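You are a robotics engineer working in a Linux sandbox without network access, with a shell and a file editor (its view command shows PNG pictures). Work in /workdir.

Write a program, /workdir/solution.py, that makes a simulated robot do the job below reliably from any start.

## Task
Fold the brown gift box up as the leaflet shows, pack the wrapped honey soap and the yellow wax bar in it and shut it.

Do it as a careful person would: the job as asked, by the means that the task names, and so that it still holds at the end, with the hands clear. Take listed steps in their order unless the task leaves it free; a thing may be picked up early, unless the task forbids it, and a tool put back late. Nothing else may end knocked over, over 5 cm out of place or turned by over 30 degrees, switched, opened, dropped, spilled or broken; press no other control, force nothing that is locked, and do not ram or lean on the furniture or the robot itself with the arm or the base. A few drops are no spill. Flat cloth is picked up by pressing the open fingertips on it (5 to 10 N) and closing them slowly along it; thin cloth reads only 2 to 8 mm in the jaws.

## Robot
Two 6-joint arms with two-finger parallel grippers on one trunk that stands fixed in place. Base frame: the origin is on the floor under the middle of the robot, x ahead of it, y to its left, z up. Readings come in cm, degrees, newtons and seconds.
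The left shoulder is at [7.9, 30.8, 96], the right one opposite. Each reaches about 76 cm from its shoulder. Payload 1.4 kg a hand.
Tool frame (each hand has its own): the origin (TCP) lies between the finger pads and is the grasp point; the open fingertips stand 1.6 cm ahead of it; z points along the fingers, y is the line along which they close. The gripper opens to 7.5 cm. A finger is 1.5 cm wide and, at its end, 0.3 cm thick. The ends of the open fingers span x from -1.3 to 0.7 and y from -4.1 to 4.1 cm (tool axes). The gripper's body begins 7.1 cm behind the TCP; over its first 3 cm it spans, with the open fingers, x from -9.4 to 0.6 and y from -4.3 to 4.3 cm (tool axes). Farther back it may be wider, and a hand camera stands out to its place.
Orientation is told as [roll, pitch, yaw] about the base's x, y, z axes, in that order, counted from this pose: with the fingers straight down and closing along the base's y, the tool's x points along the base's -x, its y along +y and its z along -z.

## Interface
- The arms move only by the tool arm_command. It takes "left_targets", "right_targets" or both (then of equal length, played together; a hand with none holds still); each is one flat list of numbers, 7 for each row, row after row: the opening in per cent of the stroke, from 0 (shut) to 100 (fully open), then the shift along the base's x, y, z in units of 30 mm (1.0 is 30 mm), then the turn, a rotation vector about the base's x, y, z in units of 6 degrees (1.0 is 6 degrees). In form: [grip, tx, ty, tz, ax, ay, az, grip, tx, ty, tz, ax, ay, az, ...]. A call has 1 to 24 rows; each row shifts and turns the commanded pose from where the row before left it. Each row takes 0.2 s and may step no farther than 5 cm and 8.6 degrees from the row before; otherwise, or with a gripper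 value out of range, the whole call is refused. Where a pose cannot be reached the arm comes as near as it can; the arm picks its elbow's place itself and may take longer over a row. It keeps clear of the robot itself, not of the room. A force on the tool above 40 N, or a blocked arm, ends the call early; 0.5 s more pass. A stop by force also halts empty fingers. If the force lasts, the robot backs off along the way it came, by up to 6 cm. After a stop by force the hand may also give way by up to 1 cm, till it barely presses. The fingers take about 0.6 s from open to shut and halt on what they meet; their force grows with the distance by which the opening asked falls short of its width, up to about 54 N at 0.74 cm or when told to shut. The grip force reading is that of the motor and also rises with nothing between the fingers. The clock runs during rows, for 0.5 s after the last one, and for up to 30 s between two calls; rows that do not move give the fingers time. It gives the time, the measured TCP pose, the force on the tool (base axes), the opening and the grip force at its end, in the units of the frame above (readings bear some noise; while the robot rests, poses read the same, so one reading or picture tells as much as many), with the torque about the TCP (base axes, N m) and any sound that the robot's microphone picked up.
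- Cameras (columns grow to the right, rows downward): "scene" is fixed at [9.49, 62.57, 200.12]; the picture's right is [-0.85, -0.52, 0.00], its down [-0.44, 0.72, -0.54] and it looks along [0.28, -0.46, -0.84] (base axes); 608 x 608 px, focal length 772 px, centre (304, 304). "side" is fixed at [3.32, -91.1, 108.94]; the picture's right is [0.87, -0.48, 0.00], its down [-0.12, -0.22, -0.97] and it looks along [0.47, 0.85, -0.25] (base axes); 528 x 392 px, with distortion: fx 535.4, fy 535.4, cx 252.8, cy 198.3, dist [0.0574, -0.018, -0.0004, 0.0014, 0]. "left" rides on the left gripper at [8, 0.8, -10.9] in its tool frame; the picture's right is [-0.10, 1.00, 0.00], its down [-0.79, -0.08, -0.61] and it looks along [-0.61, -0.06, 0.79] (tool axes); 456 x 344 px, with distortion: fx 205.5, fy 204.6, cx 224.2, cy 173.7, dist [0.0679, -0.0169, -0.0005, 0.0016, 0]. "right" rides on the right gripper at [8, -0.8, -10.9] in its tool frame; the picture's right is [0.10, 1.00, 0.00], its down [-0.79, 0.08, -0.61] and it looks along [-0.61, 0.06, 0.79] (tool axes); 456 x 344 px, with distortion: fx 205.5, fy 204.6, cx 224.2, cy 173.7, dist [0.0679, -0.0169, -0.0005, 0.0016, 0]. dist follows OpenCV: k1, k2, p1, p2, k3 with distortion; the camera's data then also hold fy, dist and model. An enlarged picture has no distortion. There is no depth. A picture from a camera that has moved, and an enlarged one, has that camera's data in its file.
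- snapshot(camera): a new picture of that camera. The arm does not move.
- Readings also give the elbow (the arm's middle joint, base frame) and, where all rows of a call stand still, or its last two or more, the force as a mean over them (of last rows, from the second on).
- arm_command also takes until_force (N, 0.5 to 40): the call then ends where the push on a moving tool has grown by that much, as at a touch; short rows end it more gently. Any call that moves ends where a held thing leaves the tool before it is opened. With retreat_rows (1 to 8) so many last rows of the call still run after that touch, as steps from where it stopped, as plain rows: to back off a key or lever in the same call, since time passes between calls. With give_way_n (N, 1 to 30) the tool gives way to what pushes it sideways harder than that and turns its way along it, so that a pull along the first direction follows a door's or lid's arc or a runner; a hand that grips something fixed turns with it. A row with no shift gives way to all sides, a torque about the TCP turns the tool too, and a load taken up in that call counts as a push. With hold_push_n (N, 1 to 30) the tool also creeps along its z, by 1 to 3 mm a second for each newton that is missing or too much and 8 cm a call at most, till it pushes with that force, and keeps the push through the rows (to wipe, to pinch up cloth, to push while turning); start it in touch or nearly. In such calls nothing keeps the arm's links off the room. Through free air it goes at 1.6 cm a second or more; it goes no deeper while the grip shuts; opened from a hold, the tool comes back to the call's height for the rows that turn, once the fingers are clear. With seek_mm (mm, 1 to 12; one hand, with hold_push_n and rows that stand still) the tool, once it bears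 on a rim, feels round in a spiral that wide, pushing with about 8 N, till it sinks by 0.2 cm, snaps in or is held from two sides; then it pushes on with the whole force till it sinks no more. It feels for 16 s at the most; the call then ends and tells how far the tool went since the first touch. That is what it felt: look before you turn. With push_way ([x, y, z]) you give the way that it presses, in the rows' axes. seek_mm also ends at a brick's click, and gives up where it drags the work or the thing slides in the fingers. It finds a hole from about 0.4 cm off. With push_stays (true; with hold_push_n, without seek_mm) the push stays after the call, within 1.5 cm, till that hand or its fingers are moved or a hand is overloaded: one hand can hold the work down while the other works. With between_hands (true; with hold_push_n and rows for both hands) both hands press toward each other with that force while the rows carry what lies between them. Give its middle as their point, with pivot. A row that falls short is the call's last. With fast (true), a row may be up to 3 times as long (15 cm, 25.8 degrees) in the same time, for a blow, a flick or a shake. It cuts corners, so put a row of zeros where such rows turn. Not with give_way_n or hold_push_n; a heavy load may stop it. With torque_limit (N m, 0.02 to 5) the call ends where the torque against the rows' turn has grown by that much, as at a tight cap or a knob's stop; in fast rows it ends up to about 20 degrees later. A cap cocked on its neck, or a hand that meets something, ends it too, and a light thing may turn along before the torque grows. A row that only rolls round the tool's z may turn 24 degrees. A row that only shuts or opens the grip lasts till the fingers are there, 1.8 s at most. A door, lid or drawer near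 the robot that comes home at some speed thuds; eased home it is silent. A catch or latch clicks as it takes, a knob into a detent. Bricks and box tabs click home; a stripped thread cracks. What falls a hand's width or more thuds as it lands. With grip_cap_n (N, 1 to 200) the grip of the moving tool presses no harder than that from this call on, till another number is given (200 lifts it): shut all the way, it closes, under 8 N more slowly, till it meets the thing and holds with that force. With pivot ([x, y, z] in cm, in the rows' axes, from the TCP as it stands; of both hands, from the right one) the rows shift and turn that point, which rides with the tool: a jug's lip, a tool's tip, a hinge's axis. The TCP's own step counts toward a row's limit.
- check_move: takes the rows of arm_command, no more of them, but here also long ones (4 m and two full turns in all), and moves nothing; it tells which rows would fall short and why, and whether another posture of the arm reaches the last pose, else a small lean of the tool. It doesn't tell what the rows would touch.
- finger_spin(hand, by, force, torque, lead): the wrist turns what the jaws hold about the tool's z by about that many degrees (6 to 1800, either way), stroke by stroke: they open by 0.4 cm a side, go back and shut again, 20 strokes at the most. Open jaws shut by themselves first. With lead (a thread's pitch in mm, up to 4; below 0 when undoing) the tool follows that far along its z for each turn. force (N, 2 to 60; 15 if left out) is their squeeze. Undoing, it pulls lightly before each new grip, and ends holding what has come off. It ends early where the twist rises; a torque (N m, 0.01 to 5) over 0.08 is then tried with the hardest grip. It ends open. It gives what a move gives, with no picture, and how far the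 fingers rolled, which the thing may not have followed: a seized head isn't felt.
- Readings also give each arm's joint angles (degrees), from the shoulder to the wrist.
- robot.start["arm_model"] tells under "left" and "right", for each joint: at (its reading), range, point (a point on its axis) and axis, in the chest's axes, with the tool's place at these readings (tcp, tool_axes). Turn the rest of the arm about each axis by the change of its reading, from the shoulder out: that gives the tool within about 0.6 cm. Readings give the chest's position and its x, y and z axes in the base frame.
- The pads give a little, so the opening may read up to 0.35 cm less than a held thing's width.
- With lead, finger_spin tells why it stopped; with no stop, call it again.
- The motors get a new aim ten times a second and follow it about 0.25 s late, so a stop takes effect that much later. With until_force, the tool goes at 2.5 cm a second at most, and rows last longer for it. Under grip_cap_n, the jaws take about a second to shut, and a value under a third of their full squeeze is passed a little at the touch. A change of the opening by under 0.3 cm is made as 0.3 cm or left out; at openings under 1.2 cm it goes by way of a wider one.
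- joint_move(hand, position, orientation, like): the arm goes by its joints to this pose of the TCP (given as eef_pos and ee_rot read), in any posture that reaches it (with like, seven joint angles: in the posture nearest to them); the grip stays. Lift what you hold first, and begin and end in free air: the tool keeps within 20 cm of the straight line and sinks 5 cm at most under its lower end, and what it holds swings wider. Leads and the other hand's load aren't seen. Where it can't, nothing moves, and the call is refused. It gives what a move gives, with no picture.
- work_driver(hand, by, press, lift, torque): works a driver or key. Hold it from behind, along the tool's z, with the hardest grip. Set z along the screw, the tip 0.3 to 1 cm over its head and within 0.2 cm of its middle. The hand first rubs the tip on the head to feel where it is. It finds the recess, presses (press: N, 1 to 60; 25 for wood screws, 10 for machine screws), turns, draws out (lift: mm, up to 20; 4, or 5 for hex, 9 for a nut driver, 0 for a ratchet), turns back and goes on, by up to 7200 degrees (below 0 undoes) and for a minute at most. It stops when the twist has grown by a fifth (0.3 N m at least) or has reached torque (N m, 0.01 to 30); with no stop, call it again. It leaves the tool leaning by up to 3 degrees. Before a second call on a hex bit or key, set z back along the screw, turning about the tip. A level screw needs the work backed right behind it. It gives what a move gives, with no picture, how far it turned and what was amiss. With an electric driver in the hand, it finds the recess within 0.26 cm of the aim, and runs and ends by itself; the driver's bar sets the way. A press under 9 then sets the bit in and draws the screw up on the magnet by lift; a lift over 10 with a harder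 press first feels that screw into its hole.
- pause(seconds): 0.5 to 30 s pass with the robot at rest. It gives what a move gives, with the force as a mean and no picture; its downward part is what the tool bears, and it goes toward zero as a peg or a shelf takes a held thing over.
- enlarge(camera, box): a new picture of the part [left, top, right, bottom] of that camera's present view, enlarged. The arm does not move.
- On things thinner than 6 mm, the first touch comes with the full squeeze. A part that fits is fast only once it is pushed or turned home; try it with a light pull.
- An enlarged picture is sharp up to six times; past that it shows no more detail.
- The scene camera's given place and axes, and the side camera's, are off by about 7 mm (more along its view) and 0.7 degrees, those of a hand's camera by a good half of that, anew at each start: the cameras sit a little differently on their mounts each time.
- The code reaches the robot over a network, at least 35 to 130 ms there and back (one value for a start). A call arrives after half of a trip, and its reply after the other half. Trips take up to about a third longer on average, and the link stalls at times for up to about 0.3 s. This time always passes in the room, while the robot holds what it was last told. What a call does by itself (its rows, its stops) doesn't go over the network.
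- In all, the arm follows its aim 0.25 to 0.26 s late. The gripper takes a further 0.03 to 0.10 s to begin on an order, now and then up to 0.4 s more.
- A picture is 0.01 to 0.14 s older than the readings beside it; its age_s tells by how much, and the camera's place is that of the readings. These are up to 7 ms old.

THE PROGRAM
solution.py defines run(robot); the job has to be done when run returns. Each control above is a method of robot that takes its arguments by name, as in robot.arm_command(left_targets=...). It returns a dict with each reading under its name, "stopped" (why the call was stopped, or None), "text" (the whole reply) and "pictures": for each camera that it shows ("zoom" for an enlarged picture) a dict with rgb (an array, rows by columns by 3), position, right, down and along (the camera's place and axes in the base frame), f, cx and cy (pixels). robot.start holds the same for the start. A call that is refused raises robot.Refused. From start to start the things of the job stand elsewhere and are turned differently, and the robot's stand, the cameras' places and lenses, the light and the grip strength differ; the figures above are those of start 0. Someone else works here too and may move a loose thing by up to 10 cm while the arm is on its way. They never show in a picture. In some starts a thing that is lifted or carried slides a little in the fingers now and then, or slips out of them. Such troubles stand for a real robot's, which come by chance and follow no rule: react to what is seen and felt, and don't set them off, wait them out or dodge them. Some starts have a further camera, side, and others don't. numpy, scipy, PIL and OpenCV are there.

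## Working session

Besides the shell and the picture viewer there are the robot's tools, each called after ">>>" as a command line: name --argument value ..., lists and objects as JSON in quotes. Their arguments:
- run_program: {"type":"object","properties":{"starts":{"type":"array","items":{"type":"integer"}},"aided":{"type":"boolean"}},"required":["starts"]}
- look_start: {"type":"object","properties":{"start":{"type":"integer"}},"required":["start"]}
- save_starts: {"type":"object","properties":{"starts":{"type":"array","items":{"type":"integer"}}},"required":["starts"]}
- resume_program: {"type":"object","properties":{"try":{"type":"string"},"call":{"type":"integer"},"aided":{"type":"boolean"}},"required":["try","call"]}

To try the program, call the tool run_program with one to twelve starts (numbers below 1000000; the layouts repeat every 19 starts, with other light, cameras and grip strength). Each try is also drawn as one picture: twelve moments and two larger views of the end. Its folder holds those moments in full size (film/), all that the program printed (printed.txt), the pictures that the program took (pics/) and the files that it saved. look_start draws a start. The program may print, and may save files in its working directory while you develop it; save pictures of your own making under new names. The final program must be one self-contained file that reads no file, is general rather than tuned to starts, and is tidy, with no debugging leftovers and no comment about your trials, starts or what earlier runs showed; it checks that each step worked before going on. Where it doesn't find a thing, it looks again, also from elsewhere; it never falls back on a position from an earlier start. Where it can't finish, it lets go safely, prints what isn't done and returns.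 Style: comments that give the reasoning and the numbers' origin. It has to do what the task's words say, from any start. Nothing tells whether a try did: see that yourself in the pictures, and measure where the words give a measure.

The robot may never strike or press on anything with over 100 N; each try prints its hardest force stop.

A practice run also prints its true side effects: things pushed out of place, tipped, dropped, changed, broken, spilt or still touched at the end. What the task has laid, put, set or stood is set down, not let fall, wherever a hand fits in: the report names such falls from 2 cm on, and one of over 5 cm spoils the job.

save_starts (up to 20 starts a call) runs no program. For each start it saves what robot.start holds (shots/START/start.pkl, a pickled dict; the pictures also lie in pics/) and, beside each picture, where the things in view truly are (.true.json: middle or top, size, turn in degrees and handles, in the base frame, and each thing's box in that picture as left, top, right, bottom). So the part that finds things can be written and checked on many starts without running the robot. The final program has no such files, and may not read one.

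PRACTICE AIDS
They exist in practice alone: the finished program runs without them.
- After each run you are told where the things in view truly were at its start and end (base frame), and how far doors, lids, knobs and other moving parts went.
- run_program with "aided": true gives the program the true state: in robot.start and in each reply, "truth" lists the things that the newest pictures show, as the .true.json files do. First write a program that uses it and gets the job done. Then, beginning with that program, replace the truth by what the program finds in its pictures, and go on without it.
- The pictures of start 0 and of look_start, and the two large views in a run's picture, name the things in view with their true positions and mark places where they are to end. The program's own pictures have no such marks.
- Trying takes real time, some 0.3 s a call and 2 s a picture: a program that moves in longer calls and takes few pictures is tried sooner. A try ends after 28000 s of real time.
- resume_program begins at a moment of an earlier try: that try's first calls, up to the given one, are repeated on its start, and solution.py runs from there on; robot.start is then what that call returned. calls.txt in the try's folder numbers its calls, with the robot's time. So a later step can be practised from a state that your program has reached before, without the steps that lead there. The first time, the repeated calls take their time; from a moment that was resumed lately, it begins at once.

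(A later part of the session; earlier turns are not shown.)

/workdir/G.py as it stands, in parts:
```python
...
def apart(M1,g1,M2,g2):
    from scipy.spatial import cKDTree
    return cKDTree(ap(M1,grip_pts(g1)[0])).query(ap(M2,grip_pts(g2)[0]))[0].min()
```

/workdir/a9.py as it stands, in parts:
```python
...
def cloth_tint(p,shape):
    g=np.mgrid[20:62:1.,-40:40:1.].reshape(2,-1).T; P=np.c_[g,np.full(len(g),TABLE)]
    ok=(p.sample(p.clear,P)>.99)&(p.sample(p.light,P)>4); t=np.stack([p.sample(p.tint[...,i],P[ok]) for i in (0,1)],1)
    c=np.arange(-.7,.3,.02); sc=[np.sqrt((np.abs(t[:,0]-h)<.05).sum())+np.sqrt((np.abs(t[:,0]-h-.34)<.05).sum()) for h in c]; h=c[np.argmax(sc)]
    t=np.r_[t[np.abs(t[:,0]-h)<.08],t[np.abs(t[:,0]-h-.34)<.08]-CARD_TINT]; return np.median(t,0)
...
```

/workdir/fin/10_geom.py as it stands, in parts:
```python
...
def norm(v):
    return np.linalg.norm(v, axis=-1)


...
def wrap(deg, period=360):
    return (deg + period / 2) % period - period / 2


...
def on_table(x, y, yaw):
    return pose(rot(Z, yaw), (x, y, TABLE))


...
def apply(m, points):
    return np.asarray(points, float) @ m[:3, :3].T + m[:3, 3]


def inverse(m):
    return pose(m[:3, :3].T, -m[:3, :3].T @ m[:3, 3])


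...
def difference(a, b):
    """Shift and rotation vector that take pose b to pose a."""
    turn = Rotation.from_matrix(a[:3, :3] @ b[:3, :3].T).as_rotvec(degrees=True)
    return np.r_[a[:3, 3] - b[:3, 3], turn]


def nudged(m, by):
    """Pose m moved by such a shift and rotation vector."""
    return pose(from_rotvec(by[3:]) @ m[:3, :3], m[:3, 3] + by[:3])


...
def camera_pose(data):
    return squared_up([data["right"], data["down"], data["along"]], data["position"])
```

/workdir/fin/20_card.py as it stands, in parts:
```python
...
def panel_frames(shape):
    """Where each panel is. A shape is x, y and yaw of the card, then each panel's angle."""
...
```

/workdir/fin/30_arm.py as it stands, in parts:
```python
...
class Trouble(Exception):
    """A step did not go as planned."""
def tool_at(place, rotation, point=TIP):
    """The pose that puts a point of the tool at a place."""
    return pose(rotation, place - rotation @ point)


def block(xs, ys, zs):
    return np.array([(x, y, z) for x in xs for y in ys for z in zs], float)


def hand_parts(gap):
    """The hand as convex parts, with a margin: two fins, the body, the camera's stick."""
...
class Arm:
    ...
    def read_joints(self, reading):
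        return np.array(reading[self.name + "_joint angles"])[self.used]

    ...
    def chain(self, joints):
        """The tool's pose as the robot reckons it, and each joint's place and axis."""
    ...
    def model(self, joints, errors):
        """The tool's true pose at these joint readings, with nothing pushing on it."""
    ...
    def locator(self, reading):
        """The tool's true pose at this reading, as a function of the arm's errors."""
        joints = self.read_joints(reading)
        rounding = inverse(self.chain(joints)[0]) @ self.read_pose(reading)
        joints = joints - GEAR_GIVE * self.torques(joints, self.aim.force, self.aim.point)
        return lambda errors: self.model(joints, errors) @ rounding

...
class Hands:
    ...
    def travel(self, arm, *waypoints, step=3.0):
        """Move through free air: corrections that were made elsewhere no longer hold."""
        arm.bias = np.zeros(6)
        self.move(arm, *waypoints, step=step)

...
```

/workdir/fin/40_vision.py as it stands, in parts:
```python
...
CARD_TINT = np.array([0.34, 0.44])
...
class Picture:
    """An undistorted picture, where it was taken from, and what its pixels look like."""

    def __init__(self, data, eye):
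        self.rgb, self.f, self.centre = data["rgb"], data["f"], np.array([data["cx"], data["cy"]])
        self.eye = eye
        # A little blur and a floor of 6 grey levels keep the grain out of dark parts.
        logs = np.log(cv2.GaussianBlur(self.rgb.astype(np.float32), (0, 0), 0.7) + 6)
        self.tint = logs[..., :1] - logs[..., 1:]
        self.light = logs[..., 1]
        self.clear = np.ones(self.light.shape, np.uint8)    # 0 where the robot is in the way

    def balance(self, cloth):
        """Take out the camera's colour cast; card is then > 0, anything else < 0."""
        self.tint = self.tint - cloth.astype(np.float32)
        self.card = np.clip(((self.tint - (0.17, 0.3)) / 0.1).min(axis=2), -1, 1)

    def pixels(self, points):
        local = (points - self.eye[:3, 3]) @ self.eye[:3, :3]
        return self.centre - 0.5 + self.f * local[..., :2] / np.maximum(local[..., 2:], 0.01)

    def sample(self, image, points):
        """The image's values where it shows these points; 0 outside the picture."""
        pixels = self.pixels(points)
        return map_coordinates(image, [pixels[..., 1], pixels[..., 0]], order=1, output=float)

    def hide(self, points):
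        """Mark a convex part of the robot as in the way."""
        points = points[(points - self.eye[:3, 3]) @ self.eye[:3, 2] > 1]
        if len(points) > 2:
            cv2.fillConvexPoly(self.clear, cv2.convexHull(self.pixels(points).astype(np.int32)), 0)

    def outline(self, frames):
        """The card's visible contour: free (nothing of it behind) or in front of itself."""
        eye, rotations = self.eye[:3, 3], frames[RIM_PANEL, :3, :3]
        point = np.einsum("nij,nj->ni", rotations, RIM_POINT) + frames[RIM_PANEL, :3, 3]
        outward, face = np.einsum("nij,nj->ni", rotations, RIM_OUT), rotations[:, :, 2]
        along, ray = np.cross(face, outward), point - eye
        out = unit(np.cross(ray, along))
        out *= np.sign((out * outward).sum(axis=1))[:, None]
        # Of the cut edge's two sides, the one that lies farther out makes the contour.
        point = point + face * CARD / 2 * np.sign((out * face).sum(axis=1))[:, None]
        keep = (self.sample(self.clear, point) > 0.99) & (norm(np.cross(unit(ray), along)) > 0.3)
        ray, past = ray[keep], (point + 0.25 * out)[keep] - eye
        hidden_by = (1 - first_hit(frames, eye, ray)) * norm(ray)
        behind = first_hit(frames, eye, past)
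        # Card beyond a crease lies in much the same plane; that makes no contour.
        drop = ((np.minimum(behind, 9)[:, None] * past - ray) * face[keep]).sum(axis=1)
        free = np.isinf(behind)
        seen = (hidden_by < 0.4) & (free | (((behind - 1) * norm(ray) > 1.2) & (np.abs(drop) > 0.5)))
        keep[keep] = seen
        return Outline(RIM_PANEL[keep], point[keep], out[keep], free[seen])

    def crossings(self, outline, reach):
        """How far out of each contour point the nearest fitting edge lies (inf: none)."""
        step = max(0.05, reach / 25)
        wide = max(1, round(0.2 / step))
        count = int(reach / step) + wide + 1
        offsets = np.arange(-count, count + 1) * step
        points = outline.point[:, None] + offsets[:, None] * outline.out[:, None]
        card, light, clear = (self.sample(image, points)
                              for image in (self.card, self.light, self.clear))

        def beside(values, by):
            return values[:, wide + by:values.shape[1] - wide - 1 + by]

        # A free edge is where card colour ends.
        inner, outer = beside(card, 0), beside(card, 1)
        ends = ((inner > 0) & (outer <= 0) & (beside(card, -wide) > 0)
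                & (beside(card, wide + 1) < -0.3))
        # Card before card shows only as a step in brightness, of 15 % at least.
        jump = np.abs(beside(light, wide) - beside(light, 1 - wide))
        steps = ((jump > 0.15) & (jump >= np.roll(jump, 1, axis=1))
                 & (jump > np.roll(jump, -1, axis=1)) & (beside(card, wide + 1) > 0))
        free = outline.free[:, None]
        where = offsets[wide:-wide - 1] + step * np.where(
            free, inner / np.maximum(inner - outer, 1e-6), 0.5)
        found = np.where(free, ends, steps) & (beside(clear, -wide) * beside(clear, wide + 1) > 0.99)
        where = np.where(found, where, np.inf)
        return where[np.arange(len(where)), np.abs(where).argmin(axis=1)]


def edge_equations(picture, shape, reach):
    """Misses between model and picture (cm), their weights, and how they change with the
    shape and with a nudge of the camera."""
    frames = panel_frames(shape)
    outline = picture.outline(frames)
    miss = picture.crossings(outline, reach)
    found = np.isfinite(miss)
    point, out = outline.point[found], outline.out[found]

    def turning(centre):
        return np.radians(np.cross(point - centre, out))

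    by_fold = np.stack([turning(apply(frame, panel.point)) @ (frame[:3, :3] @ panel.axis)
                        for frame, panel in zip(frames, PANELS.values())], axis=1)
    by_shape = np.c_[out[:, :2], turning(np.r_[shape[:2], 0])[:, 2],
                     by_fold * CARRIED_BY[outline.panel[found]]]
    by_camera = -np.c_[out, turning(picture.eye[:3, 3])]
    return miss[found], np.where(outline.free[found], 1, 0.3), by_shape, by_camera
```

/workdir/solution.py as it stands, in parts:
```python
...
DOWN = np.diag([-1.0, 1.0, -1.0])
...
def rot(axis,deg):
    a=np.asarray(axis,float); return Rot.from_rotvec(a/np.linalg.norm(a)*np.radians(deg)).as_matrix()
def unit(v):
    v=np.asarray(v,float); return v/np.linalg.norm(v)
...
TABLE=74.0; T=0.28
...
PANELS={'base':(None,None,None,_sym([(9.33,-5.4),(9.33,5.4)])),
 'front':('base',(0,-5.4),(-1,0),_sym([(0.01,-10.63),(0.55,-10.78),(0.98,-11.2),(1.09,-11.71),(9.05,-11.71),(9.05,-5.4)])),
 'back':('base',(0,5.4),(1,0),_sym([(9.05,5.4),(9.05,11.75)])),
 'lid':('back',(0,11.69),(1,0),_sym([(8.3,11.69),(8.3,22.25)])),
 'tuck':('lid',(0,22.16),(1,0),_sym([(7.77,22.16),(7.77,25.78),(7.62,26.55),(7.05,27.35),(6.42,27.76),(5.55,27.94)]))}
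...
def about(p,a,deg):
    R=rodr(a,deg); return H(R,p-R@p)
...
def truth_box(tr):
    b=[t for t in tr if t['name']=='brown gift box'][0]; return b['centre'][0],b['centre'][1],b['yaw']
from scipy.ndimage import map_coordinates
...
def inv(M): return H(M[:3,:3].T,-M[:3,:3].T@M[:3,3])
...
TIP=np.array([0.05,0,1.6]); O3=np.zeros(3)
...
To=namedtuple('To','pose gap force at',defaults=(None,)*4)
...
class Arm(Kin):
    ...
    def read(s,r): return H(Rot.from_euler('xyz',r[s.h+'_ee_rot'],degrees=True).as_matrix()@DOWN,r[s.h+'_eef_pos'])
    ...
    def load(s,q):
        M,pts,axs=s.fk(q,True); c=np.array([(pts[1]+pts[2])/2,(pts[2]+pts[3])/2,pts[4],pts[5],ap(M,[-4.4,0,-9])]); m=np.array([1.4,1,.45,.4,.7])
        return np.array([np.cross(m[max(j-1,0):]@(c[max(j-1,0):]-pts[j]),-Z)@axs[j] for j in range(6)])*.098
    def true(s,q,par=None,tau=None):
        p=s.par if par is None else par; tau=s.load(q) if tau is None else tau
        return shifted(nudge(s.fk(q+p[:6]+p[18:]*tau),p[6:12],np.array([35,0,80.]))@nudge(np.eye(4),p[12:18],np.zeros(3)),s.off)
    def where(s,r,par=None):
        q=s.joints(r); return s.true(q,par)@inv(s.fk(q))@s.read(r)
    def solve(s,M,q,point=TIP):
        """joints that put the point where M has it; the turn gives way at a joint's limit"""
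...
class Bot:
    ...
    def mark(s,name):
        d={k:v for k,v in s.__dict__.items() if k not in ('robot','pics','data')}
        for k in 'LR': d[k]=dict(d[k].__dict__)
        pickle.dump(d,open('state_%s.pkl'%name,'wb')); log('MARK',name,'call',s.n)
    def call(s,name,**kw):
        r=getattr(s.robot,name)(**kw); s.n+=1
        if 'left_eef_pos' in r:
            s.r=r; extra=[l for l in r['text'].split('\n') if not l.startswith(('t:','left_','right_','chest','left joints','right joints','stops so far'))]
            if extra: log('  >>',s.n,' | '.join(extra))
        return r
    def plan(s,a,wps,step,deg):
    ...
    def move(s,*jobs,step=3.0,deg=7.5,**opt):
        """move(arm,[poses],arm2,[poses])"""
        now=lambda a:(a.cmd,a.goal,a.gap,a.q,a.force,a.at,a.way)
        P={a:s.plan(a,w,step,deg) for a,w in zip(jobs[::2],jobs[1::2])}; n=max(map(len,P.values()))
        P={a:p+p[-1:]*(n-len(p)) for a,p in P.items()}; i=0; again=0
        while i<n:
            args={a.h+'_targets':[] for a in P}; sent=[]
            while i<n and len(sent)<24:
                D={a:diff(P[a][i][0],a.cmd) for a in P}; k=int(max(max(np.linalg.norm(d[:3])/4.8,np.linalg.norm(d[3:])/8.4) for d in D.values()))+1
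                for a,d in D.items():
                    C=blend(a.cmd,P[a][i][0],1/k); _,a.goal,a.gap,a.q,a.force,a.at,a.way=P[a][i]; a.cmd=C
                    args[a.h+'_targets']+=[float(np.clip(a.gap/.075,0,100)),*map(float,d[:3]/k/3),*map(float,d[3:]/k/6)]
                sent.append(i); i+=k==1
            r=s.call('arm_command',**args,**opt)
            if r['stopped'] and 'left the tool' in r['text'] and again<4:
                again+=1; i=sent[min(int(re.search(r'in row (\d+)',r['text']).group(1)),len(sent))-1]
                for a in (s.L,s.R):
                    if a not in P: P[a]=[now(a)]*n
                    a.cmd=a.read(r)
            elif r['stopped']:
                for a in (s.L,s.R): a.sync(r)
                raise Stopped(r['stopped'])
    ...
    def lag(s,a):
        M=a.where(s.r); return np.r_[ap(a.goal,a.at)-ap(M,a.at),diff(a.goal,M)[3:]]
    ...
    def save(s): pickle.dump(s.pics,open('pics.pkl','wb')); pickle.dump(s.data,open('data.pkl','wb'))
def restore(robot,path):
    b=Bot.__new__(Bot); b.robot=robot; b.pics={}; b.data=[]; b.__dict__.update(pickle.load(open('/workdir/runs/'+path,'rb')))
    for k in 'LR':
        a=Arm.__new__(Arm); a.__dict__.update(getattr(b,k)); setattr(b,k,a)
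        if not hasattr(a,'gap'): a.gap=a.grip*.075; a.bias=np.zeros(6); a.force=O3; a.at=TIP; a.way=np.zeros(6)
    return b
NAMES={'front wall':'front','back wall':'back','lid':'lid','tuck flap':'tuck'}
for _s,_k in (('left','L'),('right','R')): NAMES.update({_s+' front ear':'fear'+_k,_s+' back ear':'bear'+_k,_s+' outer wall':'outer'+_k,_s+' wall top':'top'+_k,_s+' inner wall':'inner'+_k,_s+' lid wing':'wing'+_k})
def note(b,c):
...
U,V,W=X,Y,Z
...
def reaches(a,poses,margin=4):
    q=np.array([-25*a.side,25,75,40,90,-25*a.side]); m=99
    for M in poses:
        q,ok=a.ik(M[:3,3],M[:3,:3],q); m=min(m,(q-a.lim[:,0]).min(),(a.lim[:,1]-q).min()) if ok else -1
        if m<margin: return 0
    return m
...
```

```bash
cd /workdir && python3 - <<'E'
p='/workdir/fin/40_vision.py'; s=open(p).read()
s=s.replace('''    def __init__(self, data, eye):
        self.rgb, self.f, self.centre = data["rgb"], data["f"], np.array([data["cx"], data["cy"]])
        self.eye = eye
        # A little blur and a floor of 6 grey levels keep the grain out of dark parts.
        logs = np.log(cv2.GaussianBlur(self.rgb.astype(np.float32), (0, 0), 0.7) + 6)
''','''    def __init__(self, camera, data, locate, errors):
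        self.camera, self.f, self.centre = camera, data["f"], np.array([data["cx"], data["cy"]])
        self.locate, self.eye = locate, locate(errors)
        self.rgb, self.truth = data["rgb"], data.get("truth")  #DEV
        # A little blur and a floor of 6 grey levels keep the grain out of dark parts.
        logs = np.log(cv2.GaussianBlur(data["rgb"].astype(np.float32), (0, 0), 0.7) + 6)
''')
s=s.replace('''    def balance(self, cloth):''','''    def cloth_tint(self):
        """The cloth's colour. Cloth and card fill most of the table before the robot, so look
        for two common colours that differ as these two do."""
        spots = block(np.arange(24, 60), np.arange(-40, 40), (TABLE,))
        spots = spots[(self.sample(self.clear, spots) > 0.99) & (self.sample(self.light, spots) > 4)]
        tints = np.stack([self.sample(self.tint[..., i], spots) for i in (0, 1)], axis=1)

        def near(red):
            return tints[np.abs(tints[:, 0] - red) < 0.06]

        red = max(np.arange(-0.6, 0.2, 0.02),
                  key=lambda r: len(near(r)) ** 0.5 + 0.8 * len(near(r + CARD_TINT[0])) ** 0.5)
        return np.median(np.r_[near(red), near(red + CARD_TINT[0]) - CARD_TINT], axis=0)

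    def balance(self, cloth):''')
s=s.replace('''    def outline(self, frames):''','''    def outline(self, frames, whole=False):''')
s=s.replace('''        keep = (self.sample(self.clear, point) > 0.99) & (norm(np.cross(unit(ray), along)) > 0.3)''','''        keep = (whole | (self.sample(self.clear, point) > 0.99)) & (norm(np.cross(unit(ray), along)) > 0.3)''')
s=s[:s.index('def edge_equations')]+'''    def agreement(self, shape):
        """For each contour point: its panel, whether it is free, whether an edge is there."""
        outline = self.outline(panel_frames(shape))
        return outline.panel, outline.free, np.abs(self.crossings(outline, 0.35)) < 0.35

    def equations(self, shape, reach, ignored):
        """Misses between model and picture (cm), their weights, and how they change with the
        shape and with a nudge of the camera."""
        frames = panel_frames(shape)
        outline = self.outline(frames)
        miss = self.crossings(outline, reach)
        found = np.isfinite(miss) & ~ignored[outline.panel]
        point, out = outline.point[found], outline.out[found]

        def turning(centre):
            return np.radians(np.cross(point - centre, out))

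        by_fold = np.stack([turning(apply(frame, panel.point)) @ (frame[:3, :3] @ panel.axis)
                            for frame, panel in zip(frames, PANELS.values())], axis=1)
        by_shape = np.c_[out[:, :2], turning(np.r_[shape[:2], 0])[:, 2],
                         by_fold * CARRIED_BY[outline.panel[found]]]
        by_camera = -np.c_[out, turning(self.eye[:3, 3])]
        return miss[found], np.where(outline.free[found], 1, 0.3), by_shape, by_camera


def slopes(function, at):
    """How a vector changes with each of its function's arguments."""
    return np.stack([(function(at + step) - function(at)) / 0.01 for step in 0.01 * np.eye(len(at))],
                    axis=1)


def slide_outline(pictures, shape, reach, turn, step):
    """The shape, shifted and turned on a grid to where its outline best parts card from cloth."""
    shifts = block(*[np.arange(-reach, reach + 0.1, step)] * 2, (0,))
    turns = np.arange(-turn, turn + 0.1, 3 * step)
    scores, middle = np.zeros((len(turns), len(shifts))), np.r_[shape[:2], 0]
    for picture in pictures:
        outline = picture.outline(panel_frames(shape), whole=True)
        point, out = (a[outline.free][::3] for a in (outline.point, outline.out))
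        for score, deg in zip(scores, turns):
            inner, outer = (picture.sample(picture.card * picture.clear, shifts[:, None]
                                           + apply(about(middle, Z, deg), point + by * out))
                            for by in (-0.7 * step, 0.7 * step))
            score += (inner - outer).sum(axis=1)
    i, j = np.unravel_index(scores.argmax(), scores.shape)
    return np.r_[shape[:2] + shifts[j, :2], shape[2] + turns[i], shape[3:]]


class Eyes:
    """A Kalman filter over the card's shape and the errors of both arms and the scene camera.
    While the card lies flat it is the target on which all of these are measured."""

    SHAPE = slice(0, 20)
    ERRORS = {"scene": slice(20, 26), "left": slice(26, 48), "right": slice(48, 70)}
    NO_PANEL = np.zeros(len(PANELS), bool)

    def __init__(self, hands):
        self.hands, self.cloth = hands, {}
        self.cameras = hands.robot.start["pictures"]
        # The blank lies flat somewhere within the arms' reach.
        self.mean = np.r_[42, np.zeros(25), ARM_ERRORS, ARM_ERRORS]
        self.covariance = np.diag(np.r_[30, 30, 180, [0.05] * 17, [0.8] * 6, ARM_SPREAD, ARM_SPREAD] ** 2)

    @property
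    def shape(self):
        return self.mean[self.SHAPE]

    @property
    def box(self):
        return on_table(*self.mean[:3])

    def angle(self, name):
        return self.mean[3 + INDEX[name]]

    def robot_parts(self, camera):
        """Convex parts that cover the robot as far as it can stand in this camera's view."""
        cube = block(*[(-4, 4)] * 3)
        parts = [block((-15, 14), (-50, 50), (84, 91))] if camera == "scene" else []
        for arm in self.hands.arms:
            tool, hand = self.hands.where(arm), hand_parts(self.hands.gap(arm))
            if arm.name == camera:
                parts += [apply(tool, part) for part in hand[:3]]
                continue
            bones = np.r_[arm.chain(arm.read_joints(self.hands.reading))[1][1:5], [apply(tool, (-4.4, 0, -11))]]
            parts += [apply(tool, part) for part in hand]
            parts += [np.r_[a + cube, b + cube] for a, b in zip(bones, bones[1:])]
        return parts

    def shoot(self, camera, middle=None, half=30):
        """Take a picture; the scene camera is zoomed to half cm around a middle. Enlarged
        pictures come without distortion, so the hands' cameras are 'enlarged' in full."""
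        known = self.cameras[camera]
        size = np.array(known["rgb"].shape[1::-1])
        if camera == "scene":
            middle = apply(self.box, (0, 4, 4)) if middle is None else middle
            local = apply(inverse(camera_pose(known)), middle)
            centre = np.array([known["cx"], known["cy"]]) + known["f"] * local[:2] / local[2]
            radius = min(half * known["f"] / local[2], size.min() / 2)
            corner = np.clip(centre - radius, 0, size - 2 * radius)
            frame = np.r_[corner, corner + 2 * radius]

            def locate(errors):
                return nudged(camera_pose(known), errors)
        else:
            arm, frame = getattr(self.hands, camera), np.r_[0, 0, size]
            tool = arm.locator(self.hands.reading)

            def locate(errors):
                return tool(errors) @ nudged(arm.camera, errors[12:18])

        reply = self.hands.call("enlarge", camera=camera, box=[int(n) for n in frame])
        reply["pictures"]["zoom"]["truth"] = reply.get("truth")  #DEV
        picture = Picture(camera, reply["pictures"]["zoom"], locate, self.mean[self.ERRORS[camera]])
        for part in self.robot_parts(camera):
            picture.hide(part)
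        if camera not in self.cloth:
            self.cloth[camera] = picture.cloth_tint()
        picture.balance(self.cloth[camera])
        return picture

    def accept(self, mean, covariance):
        self.mean, self.covariance = mean, covariance
        for arm in self.hands.arms:
            arm.errors = mean[self.ERRORS[arm.name]]
            arm.aim = arm.aim._replace(pose=arm.model(arm.aim.joints, arm.errors))

    def fit(self, pictures, shape, reaches, covariance, ignored=NO_PANEL):
        """The filter's update, begun from a shape; each round looks for edges less far (cm).
        Each picture also gets six unknowns of its own for the joints' play."""
        count = len(self.mean)
        prior = np.r_[self.mean, np.zeros(6 * len(pictures))]
        play = np.concatenate([PLAY / (20 if p.camera == "scene" else 1) for p in pictures])
        known = np.diag(np.r_[np.zeros(count), play ** -2])
        known[:count, :count] = np.linalg.inv(covariance)
        state = np.r_[shape, prior[len(shape):]]
        links = []
        for i, picture in enumerate(pictures):
            columns = self.ERRORS[picture.camera]
            link = np.zeros((columns.stop - columns.start, len(state)))
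            link[:, columns], link[:6, count + 6 * i:count + 6 * i + 6] = np.eye(len(link)), np.eye(6)
            links.append(link)
            if picture.slope is None:
                picture.slope = slopes(lambda e: difference(picture.locate(e), picture.eye), link @ state)
        for reach in reaches:
            rows = []
            for picture, link in zip(pictures, links):
                picture.eye = picture.locate(link @ state)
                miss, weight, by_shape, by_camera = picture.equations(state[self.SHAPE], reach, ignored)
                slope = by_camera @ picture.slope @ link
                slope[:, self.SHAPE] = by_shape
                rows.append((miss, weight, slope))
            miss, weight, slope = map(np.concatenate, zip(*rows))
            step = np.zeros(len(state))
            for _ in range(4):      # weigh down the edges that belong to something else
                trust = weight / (1 + ((slope @ step - miss) / (0.35 * reach)) ** 2) ** 2
                trust /= (0.1 + 0.3 * reach) ** 2
                information = known + slope.T @ (slope * trust[:, None])
                step = np.linalg.solve(information, slope.T @ (trust * miss) + known @ (prior - state))
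            state = state + step
        for picture, link in zip(pictures, links):
            picture.eye = picture.locate(link @ state)
        return state[:count], np.linalg.inv(information)[:count, :count]

    @staticmethod
    def scan(pictures, shape, name, angles):
        """The angle of one crease at which most of the contour lies on edges."""
        def score(angle):
            trial, total = shape.copy(), 0
            trial[3 + INDEX[name]] = angle
            for picture in pictures:
                _, free, found = picture.agreement(trial)
                total += np.sum(np.where(free, 1, 0.5) * (found - 0.45))
            return total
        return max(angles, key=score)

    def absorb(self, pictures, moved=0.5, folds=None):
        """Update the card's shape from pictures, after it may have moved by about so many cm
        and the creases in folds may have gone to any angle within their (low, high).
        Tells whether the model fits them; if not, nothing is changed."""
        folds = folds or {}
        loose = [INDEX[name] for name in folds]
        ignored = CARRIED_BY[:, loose].any(axis=1)
        for search in (None, (12, 36, 1.5), (27, 180, 3))[2 * (moved > 20):]:
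            shape, slack = self.shape.copy(), np.zeros(len(self.mean))
            slack[:3] = np.array([1, 1, 3]) * (search[0] if search else moved)
            slack[self.SHAPE][3:] = self.sway
            slack[self.SHAPE][3:][loose] = 40
            covariance = self.covariance + np.diag(slack ** 2)
            for name, (low, high) in folds.items():
                shape[3 + INDEX[name]] = np.clip(self.angle(name), low, high)
            if search:
                shape = slide_outline(pictures, shape, *search)
            shape = self.fit(pictures, shape, (3.5, 3, 2.5, 2, 1.5, 1, 0.7)[0 if search or moved > 1 else 3:],
                             covariance, ignored)[0][self.SHAPE]
            for name, (low, high) in folds.items():
                # Steps that move the farthest edge by about half a centimetre.
                step = {"back": 1.5, "floor": 1.5, "lid": 2}.get(name, 4)
                shape[3 + INDEX[name]] = self.scan(pictures, shape, name, np.arange(low, high + 1, step))
            mean, covariance = self.fit(pictures, shape, (1, 0.7, 0.5, 0.35, 0.3), covariance)
            _, free, found = map(np.concatenate, zip(*(p.agreement(mean[self.SHAPE]) for p in pictures)))
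            dev_fit(self, pictures, mean, covariance, found[free], folds)  #DEV
            if found[free].sum() > 40 and found[free].mean() > 0.55:
                self.accept(mean, covariance)
                return True
        return False

    def look(self, moved=0.5, folds=None, cameras=("left", "right", "scene")):
        """Measure the card anew from where the hands are."""
        pictures = [self.shoot(camera) for camera in cameras]
        if not self.absorb(pictures, moved, folds):
            raise Trouble("the box is not to be seen as expected")
        return pictures

    def measure_fingertips(self, arm, pictures):
        """Tie a hand's camera to its open fingertips. They are what stays dark in all of its
        pictures; their ends lie at x = 0.6, y = +-3.9, z = 1.55 in the tool frame."""
        view = pictures[0]
        light = np.percentile([p.light for p in pictures], 70, axis=0)
        columns = self.ERRORS[arm.name]

        def expected(errors):
            local = apply(inverse(nudged(arm.camera, errors[12:18])), block((0.6,), (-3.9, 3.9), (1.55,)))
            return (view.centre - 0.5 + view.f * local[:, :2] / local[:, 2:]).ravel()

        seen = []
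        for x, y in expected(self.mean[columns]).reshape(2, 2).astype(int):
            window = light[y - 14:y + 22, x - 14:x + 15]
            dark = window < np.log(np.exp([np.percentile(window, 5), np.median(window[:5])]).mean())
            top = np.argmax(dark.sum(axis=1) >= 2)
            seen += [x - 14 + np.nonzero(dark[top:top + 4])[1].mean(), y - 14 + top - 0.5]
        slope = np.zeros((4, len(self.mean)))
        slope[:, columns] = slopes(expected, self.mean[columns])
        miss = seen - expected(self.mean[columns])
        spread = np.linalg.inv(slope @ self.covariance @ slope.T + 0.7 ** 2 * np.eye(4))   # 0.7 px of error
        log("tips", arm.name, miss, miss @ spread @ miss)  #DEV
        if miss @ spread @ miss < 25:
            gain = self.covariance @ slope.T @ spread
            self.accept(self.mean + gain @ miss, self.covariance - gain @ slope @ self.covariance)

    def begin_folding(self):
        """A folded box is a worse target than the flat blank: keep the errors as they are now,
        and let creases sway by a few degrees from one look to the next."""
        self.covariance = np.diag(np.r_[np.ones(20), np.full(50, 1e-6)])
        self.sway = np.r_[0.3, np.full(len(PANELS) - 1, 4.0)]


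'''
s=s.replace("self.locate, self.eye = locate, locate(errors)","self.locate, self.eye, self.slope = locate, locate(errors), None")
s=s.replace("self.hands, self.cloth = hands, {}","self.hands, self.cloth, self.sway = hands, {}, 0")
s=s.replace("np.abs(where).argmin(axis=1)]\n\n\n","np.abs(where).argmin(axis=1)]\n\n")
open(p,'w').write(s)
E
cat > fin/50_survey.py <<'E'
# ======================================================================================
# The survey: measure the arms' errors on the flat blank and map the table.
# ======================================================================================

# Poses of the left hand, mirrored for the right: the fingertips' x, y and height, the lean
# toward its own side, the lean back toward the robot, and the fins' turn from straight ahead
# toward the middle. They differ enough in every joint to tell the errors apart.
OVERVIEW = (36, 26, 19, 20, 5, 20)
SURVEY = ((34, 14, 17, 10, 10, 45), (36, 5, 14, 20, 0, 0), (33, 3, 12, 5, -5, -40),
          (42, 0, 13, 12, 30, 0), (41, 10, 12, 50, 5, -10), (38, 18, 11, 64, 0, 5),
          (34, 16, 13, 35, 0, 60), (32, 10, 14, 15, 10, 95), (44, 18, 15, 25, 30, 30),
          (33, 36, 17, 0, 0, 70), (45, 32, 19, 5, 25, 0))


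def leaning(arm, side=0, back=0, turn=0):
    return rot(X, -arm.side * side) @ rot(Y, -back) @ rot(Z, -arm.side * turn) @ DOWN


def hand_pose(arm, x, y, height, *lean):
    return tool_at(np.array([x, arm.side * y, TABLE + height]), leaning(arm, *lean))


def park(hands, *arms):
    """Out of the way at its own side, with the camera on the middle of the table."""
    for arm in arms:
        hands.travel(arm, To(hand_pose(arm, *OVERVIEW), force=ZERO, point=TIP))


def survey(hands, eyes):
    """Find the blank, calibrate on it, and return the pictures that were taken."""
    park(hands, *hands.arms)
    pictures = [eyes.shoot(camera, np.array([45, 0, TABLE]), 60) for camera in eyes.ERRORS]
    found = eyes.absorb(pictures, moved=30)
    for arm in hands.arms:
        own, used = [], 0
        for place in SURVEY:
            hands.travel(arm, hand_pose(arm, *place))
            own.append(eyes.shoot(arm.name))
            if eyes.absorb(own[-1:], moved=0.01 if found else 30):
                found, used = True, used + 1
        if used < 6:
            raise Trouble("the flat blank was not found")
        eyes.measure_fingertips(arm, own)
        pictures += own + [eyes.shoot("scene", np.array([45, 0, TABLE]), 60)]
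        eyes.absorb([eyes.shoot("scene")], moved=0.01)
        park(hands, arm)
    for picture in pictures:
        picture.eye = picture.locate(eyes.mean[eyes.ERRORS[picture.camera]])
    return pictures


E
cat > dev.py <<'E'
import pickle, time, traceback, types, sys
def log(*a):
    s=' '.join(' '.join('%.1f'%k for k in x) if isinstance(x,np.ndarray) else '%.2f'%x if isinstance(x,float) else str(x) for x in a)
    with open('log.txt','a') as f: f.write(s+'\n')
DEV=types.SimpleNamespace(n=0,k=0,eyes=None,truth=np.zeros(20),bars={},t0=time.process_time())
TN={'front wall':'front','back wall':'back','lid':'lid','tuck flap':'tuck'}
for s_ in ('left ','right '): TN.update({s_+a:s_+b for a,b in (('front ear','front ear'),('back ear','back ear'),('outer wall','outer'),('wall top','top'),('inner wall','inner'),('lid wing','wing'))})
SHORT={n:(n if ' ' not in n else n[0].upper()+''.join(w[:2] for w in n.split()[1:])) for n in PANELS}
def truth_shape(tr,shape):
    seen=set()
    for t in tr or []:
        if t['name']=='brown gift box': shape[:3]=*t['centre'][:2],t['yaw']; shape[3]=t['tilt']; seen.add('box')
        elif t['name'][15:] in TN and 'now' in t: shape[3+INDEX[TN[t['name'][15:]]]]=t['now']; seen.add(TN[t['name'][15:]])
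        elif t['name'][0] in 'wy': DEV.bars[t['name']]=np.array([*t['centre'],t['yaw'],t['tilt']])
    return seen
def dev_call(h,control,r):
    DEV.n+=1
    if control in('arm_command','pause'):
        extra=[l for l in r['text'].split('\n') if not l.startswith(('t:','left_','right_','chest','left joints','right joints','stops so far','truth'))]
        if extra: log('  >>',DEV.n,' | '.join(extra)[:200])
def dev_lag(h,a):
    B=DEV.eyes.box; l=B[:3,:3].T@h.lag(a)
    if norm(l)>.7: log('  lag',DEV.n,a.name[0],apply(inverse(B),apply(a.aim.pose,a.aim.point)),'|',l)
def draw(p,shape,label=''):
    im=p.rgb.copy(); im[p.clear==0]=im[p.clear==0]//4*3+np.array([0,0,40],np.uint8); o=p.outline(panel_frames(shape)); m=np.abs(p.crossings(o,.35))<.35
    for q,f,k in zip(p.pixels(o.point),o.free,m): cv2.circle(im,(int(round(q[0])),int(round(q[1]))),1,(0,255,0) if k and f else (0,255,255) if k else (255,0,0) if f else (255,0,255),-1)
    cv2.putText(im,label,(3,16),0,.55,(255,255,0),2); return im
def keep(name,im): cv2.imwrite('%s.jpg'%name,im[...,::-1],[cv2.IMWRITE_JPEG_QUALITY,85])
def row_of(ims): return np.hstack([cv2.resize(i,(int(i.shape[1]*347/i.shape[0]),347),interpolation=cv2.INTER_AREA) for i in ims])
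def dev_fit(eyes,pictures,mean,cov,found,folds):
    DEV.eyes=eyes; DEV.k+=1; seen=set()
    for p in pictures: seen|=truth_shape(p.truth,DEV.truth)
    t=DEV.truth; s='fit%d c%d %s q%.2f/%d box %.1f %.1f %.0f'%(DEV.k,DEV.n,''.join(p.camera[0] for p in pictures),found.mean() if len(found) else 0,len(found),mean[0],mean[1],wrap(mean[2]))
    if 'box' in seen: s+=' (err %.1f %.1f %.0f%s)'%(mean[0]-t[0],mean[1]-t[1],wrap(mean[2]-t[2]),' tilt %d'%t[3] if t[3] else '')
    for n,i in INDEX.items():
        if n in folds or abs(mean[3+i]-eyes.mean[3+i])>5 or (n in seen and abs(mean[3+i]-t[3+i])>5): s+=' %s=%.0f'%(SHORT[n],mean[3+i])+('[%.0f]'%t[3+i] if n in seen else '')
    log(s); keep('fit%03d'%DEV.k,row_of([draw(p,mean[:20],'%d %s'%(DEV.k,p.camera)) for p in pictures]))
def peek(job,name):
    ps=[job.eyes.shoot(c) for c in ('left','right','scene')]; seen=set()
    for p in ps: seen|=truth_shape(p.truth,DEV.truth)
    keep('peek%04d_%s'%(DEV.n,name),row_of([p.rgb for p in ps])); t=DEV.truth
    log('PEEK',name,DEV.n,t[:4],' '.join('%s=%.0f'%(SHORT[n],t[3+i]) for n,i in INDEX.items() if n in seen and abs(t[3+i])>2))
class _P(pickle.Pickler):
    def persistent_id(s,o):
        if type(o).__name__=='Robot' or getattr(o,'is_robot',0) is True: return 'robot'
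        if isinstance(o,type) and globals().get(o.__name__) is o: return 'class '+o.__name__
def mark(job,name):
    with open('state_%s.pkl'%name,'wb') as f: _P(f).dump((job,DEV.n,DEV.k,DEV.truth))
    log('MARK',name,'call',DEV.n,'t',job.hands.reading['t'],'cpu %.0f'%(time.process_time()-DEV.t0))
def restore(robot,path):
    class U(pickle.Unpickler):
        def persistent_load(s,i): return robot if i=='robot' else globals()[i[6:]]
    job,DEV.n,DEV.k,DEV.truth=U(open('/workdir/runs/'+path,'rb')).load(); DEV.eyes=job.eyes; return job
def guarded(f):
    def run(robot):
        try: f(robot)
        except Exception: log(traceback.format_exc()[-900:])
        log('END calls',DEV.n,'cpu %.0f'%(time.process_time()-DEV.t0))
    return run
E
cat > mk.sh <<'E'
#!/bin/bash
# dev build: mk.sh [experiment file]
cd /workdir; cat fin/*.py dev.py "$@" > solution.py; echo "run=guarded(run)" >> solution.py; python3 -m py_compile solution.py
E
cat > V.py <<'E'
import glob,pickle,json,time,os
from PIL import Image
for f in sorted(glob.glob('/workdir/fin/*.py'))+['/workdir/dev.py']: exec(compile(open(f).read(),f,'exec'))
np.set_printoptions(precision=2,suppress=True,linewidth=170)
def rundir(run='last'): return sorted(glob.glob('/workdir/runs/*'))[-1] if run=='last' else sorted(glob.glob('/workdir/runs/%s*'%run))[-1]
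def tile(T,cols,S=None):
    if S: T=[cv2.resize(t,(S,int(t.shape[0]*S/t.shape[1])),interpolation=cv2.INTER_AREA) for t in T]
    h=max(t.shape[0] for t in T); w=max(t.shape[1] for t in T); W=np.zeros((h*((len(T)+cols-1)//cols),w*cols,3),np.uint8)
    for i,t in enumerate(T): W[i//cols*h:i//cols*h+t.shape[0],i%cols*w:i%cols*w+t.shape[1]]=t
    Image.fromarray(W).save('/workdir/pics/sheet.png')
def shot(s): return pickle.load(open('/workdir/shots/%d/start.pkl'%s,'rb'))
def shot_truth(s):
    tr={}
    for f in glob.glob(f'/workdir/shots/{s}/pics/*.true.json'):
        for t in json.load(open(f))['things']: tr[t['name']]=t
    return tr
E
python3 - <<'E'
from V import *
S=shot(15); a=Arm(S,'left'); print(a.limits.T)
t=time.time()
for p in (OVERVIEW,)+SURVEY:
    M=hand_pose(a,*p); q=a.reaches([M]); C=M@a.camera
    print(p,q and q[0].round(),C[:3,3].round(),np.concatenate([apply(M,k) for k in hand_parts(7.5)]).min(0).round(),np.concatenate([apply(M,k) for k in hand_parts(7.5)]).max(0).round())
print(time.time()-t)
a.plan([hand_pose(a,*p) for p in (OVERVIEW,)+SURVEY+(OVERVIEW,)],3,7.5); print(time.time()-t)
E
```

```text
[[-148.  -88.    2.  -88.    2. -118.]
 [ 173.  118.  175.   88.  178.  118.]]
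(36, 26, 19, 20, 5, 20) [ -2.  11. 101.  63.  70. -20.] [ 28.  33. 103.] [24. 21. 91.] [ 46.  37. 108.]
(34, 14, 17, 10, 10, 45) [ 30.   8. 107.  51.  86. -14.] [ 27.  22. 101.] [22.  5. 90.] [ 43.  26. 106.]
(36, 5, 14, 20, 0, 0) [29. 26. 94. 50. 72. 30.] [ 28.  10. 100.] [26.  1. 86.] [ 46.  14. 104.]
(33, 3, 12, 5, -5, -40) [35. 30. 91. 59. 83. 75.] [27. -0. 99.] [24. -5. 86.] [ 45.  14. 103.]
(42, 0, 13, 12, 30, 0) [ 40.  25. 100.  25. 101.  41.] [29.  2. 94.] [25. -5. 85.] [ 47.   8. 104.]
(41, 10, 12, 50, 5, -10) [  8.  30. 108.  25.  42.  28.] [32. 19. 94.] [29.  7. 82.] [51. 24. 99.]
(38, 18, 11, 64, 0, 5) [ -7.  39. 103.  51.  27. -20.] [30. 30. 89.] [27. 16. 81.] [48. 34. 96.]
(34, 16, 13, 35, 0, 60) [ 12.  11. 117.  43.  56. -45.] [31. 29. 93.] [27. 11. 85.] [ 43.  33. 104.]
(32, 10, 14, 15, 10, 95) [ 41.   4. 120.  38.  86. -52.] [31. 21. 98.] [24.  2. 87.] [ 37.  24. 103.]
(44, 18, 15, 25, 30, 30) [ 11.   7. 120.  16.  75.  -7.] [32. 25. 94.] [27. 13. 88.] [ 50.  29. 106.]
(33, 36, 17, 0, 0, 70) [ -4.   4. 112.  63.  90. -74.] [ 31.  44. 104.] [27. 25. 91.] [ 41.  47. 107.]
(45, 32, 19, 5, 25, 0) [ -6.  12. 100.  43.  83.  -3.] [ 32.  34. 101.] [29. 26. 92.] [ 51.  39. 109.]
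0.04848146438598633
0.2170112133026123
```

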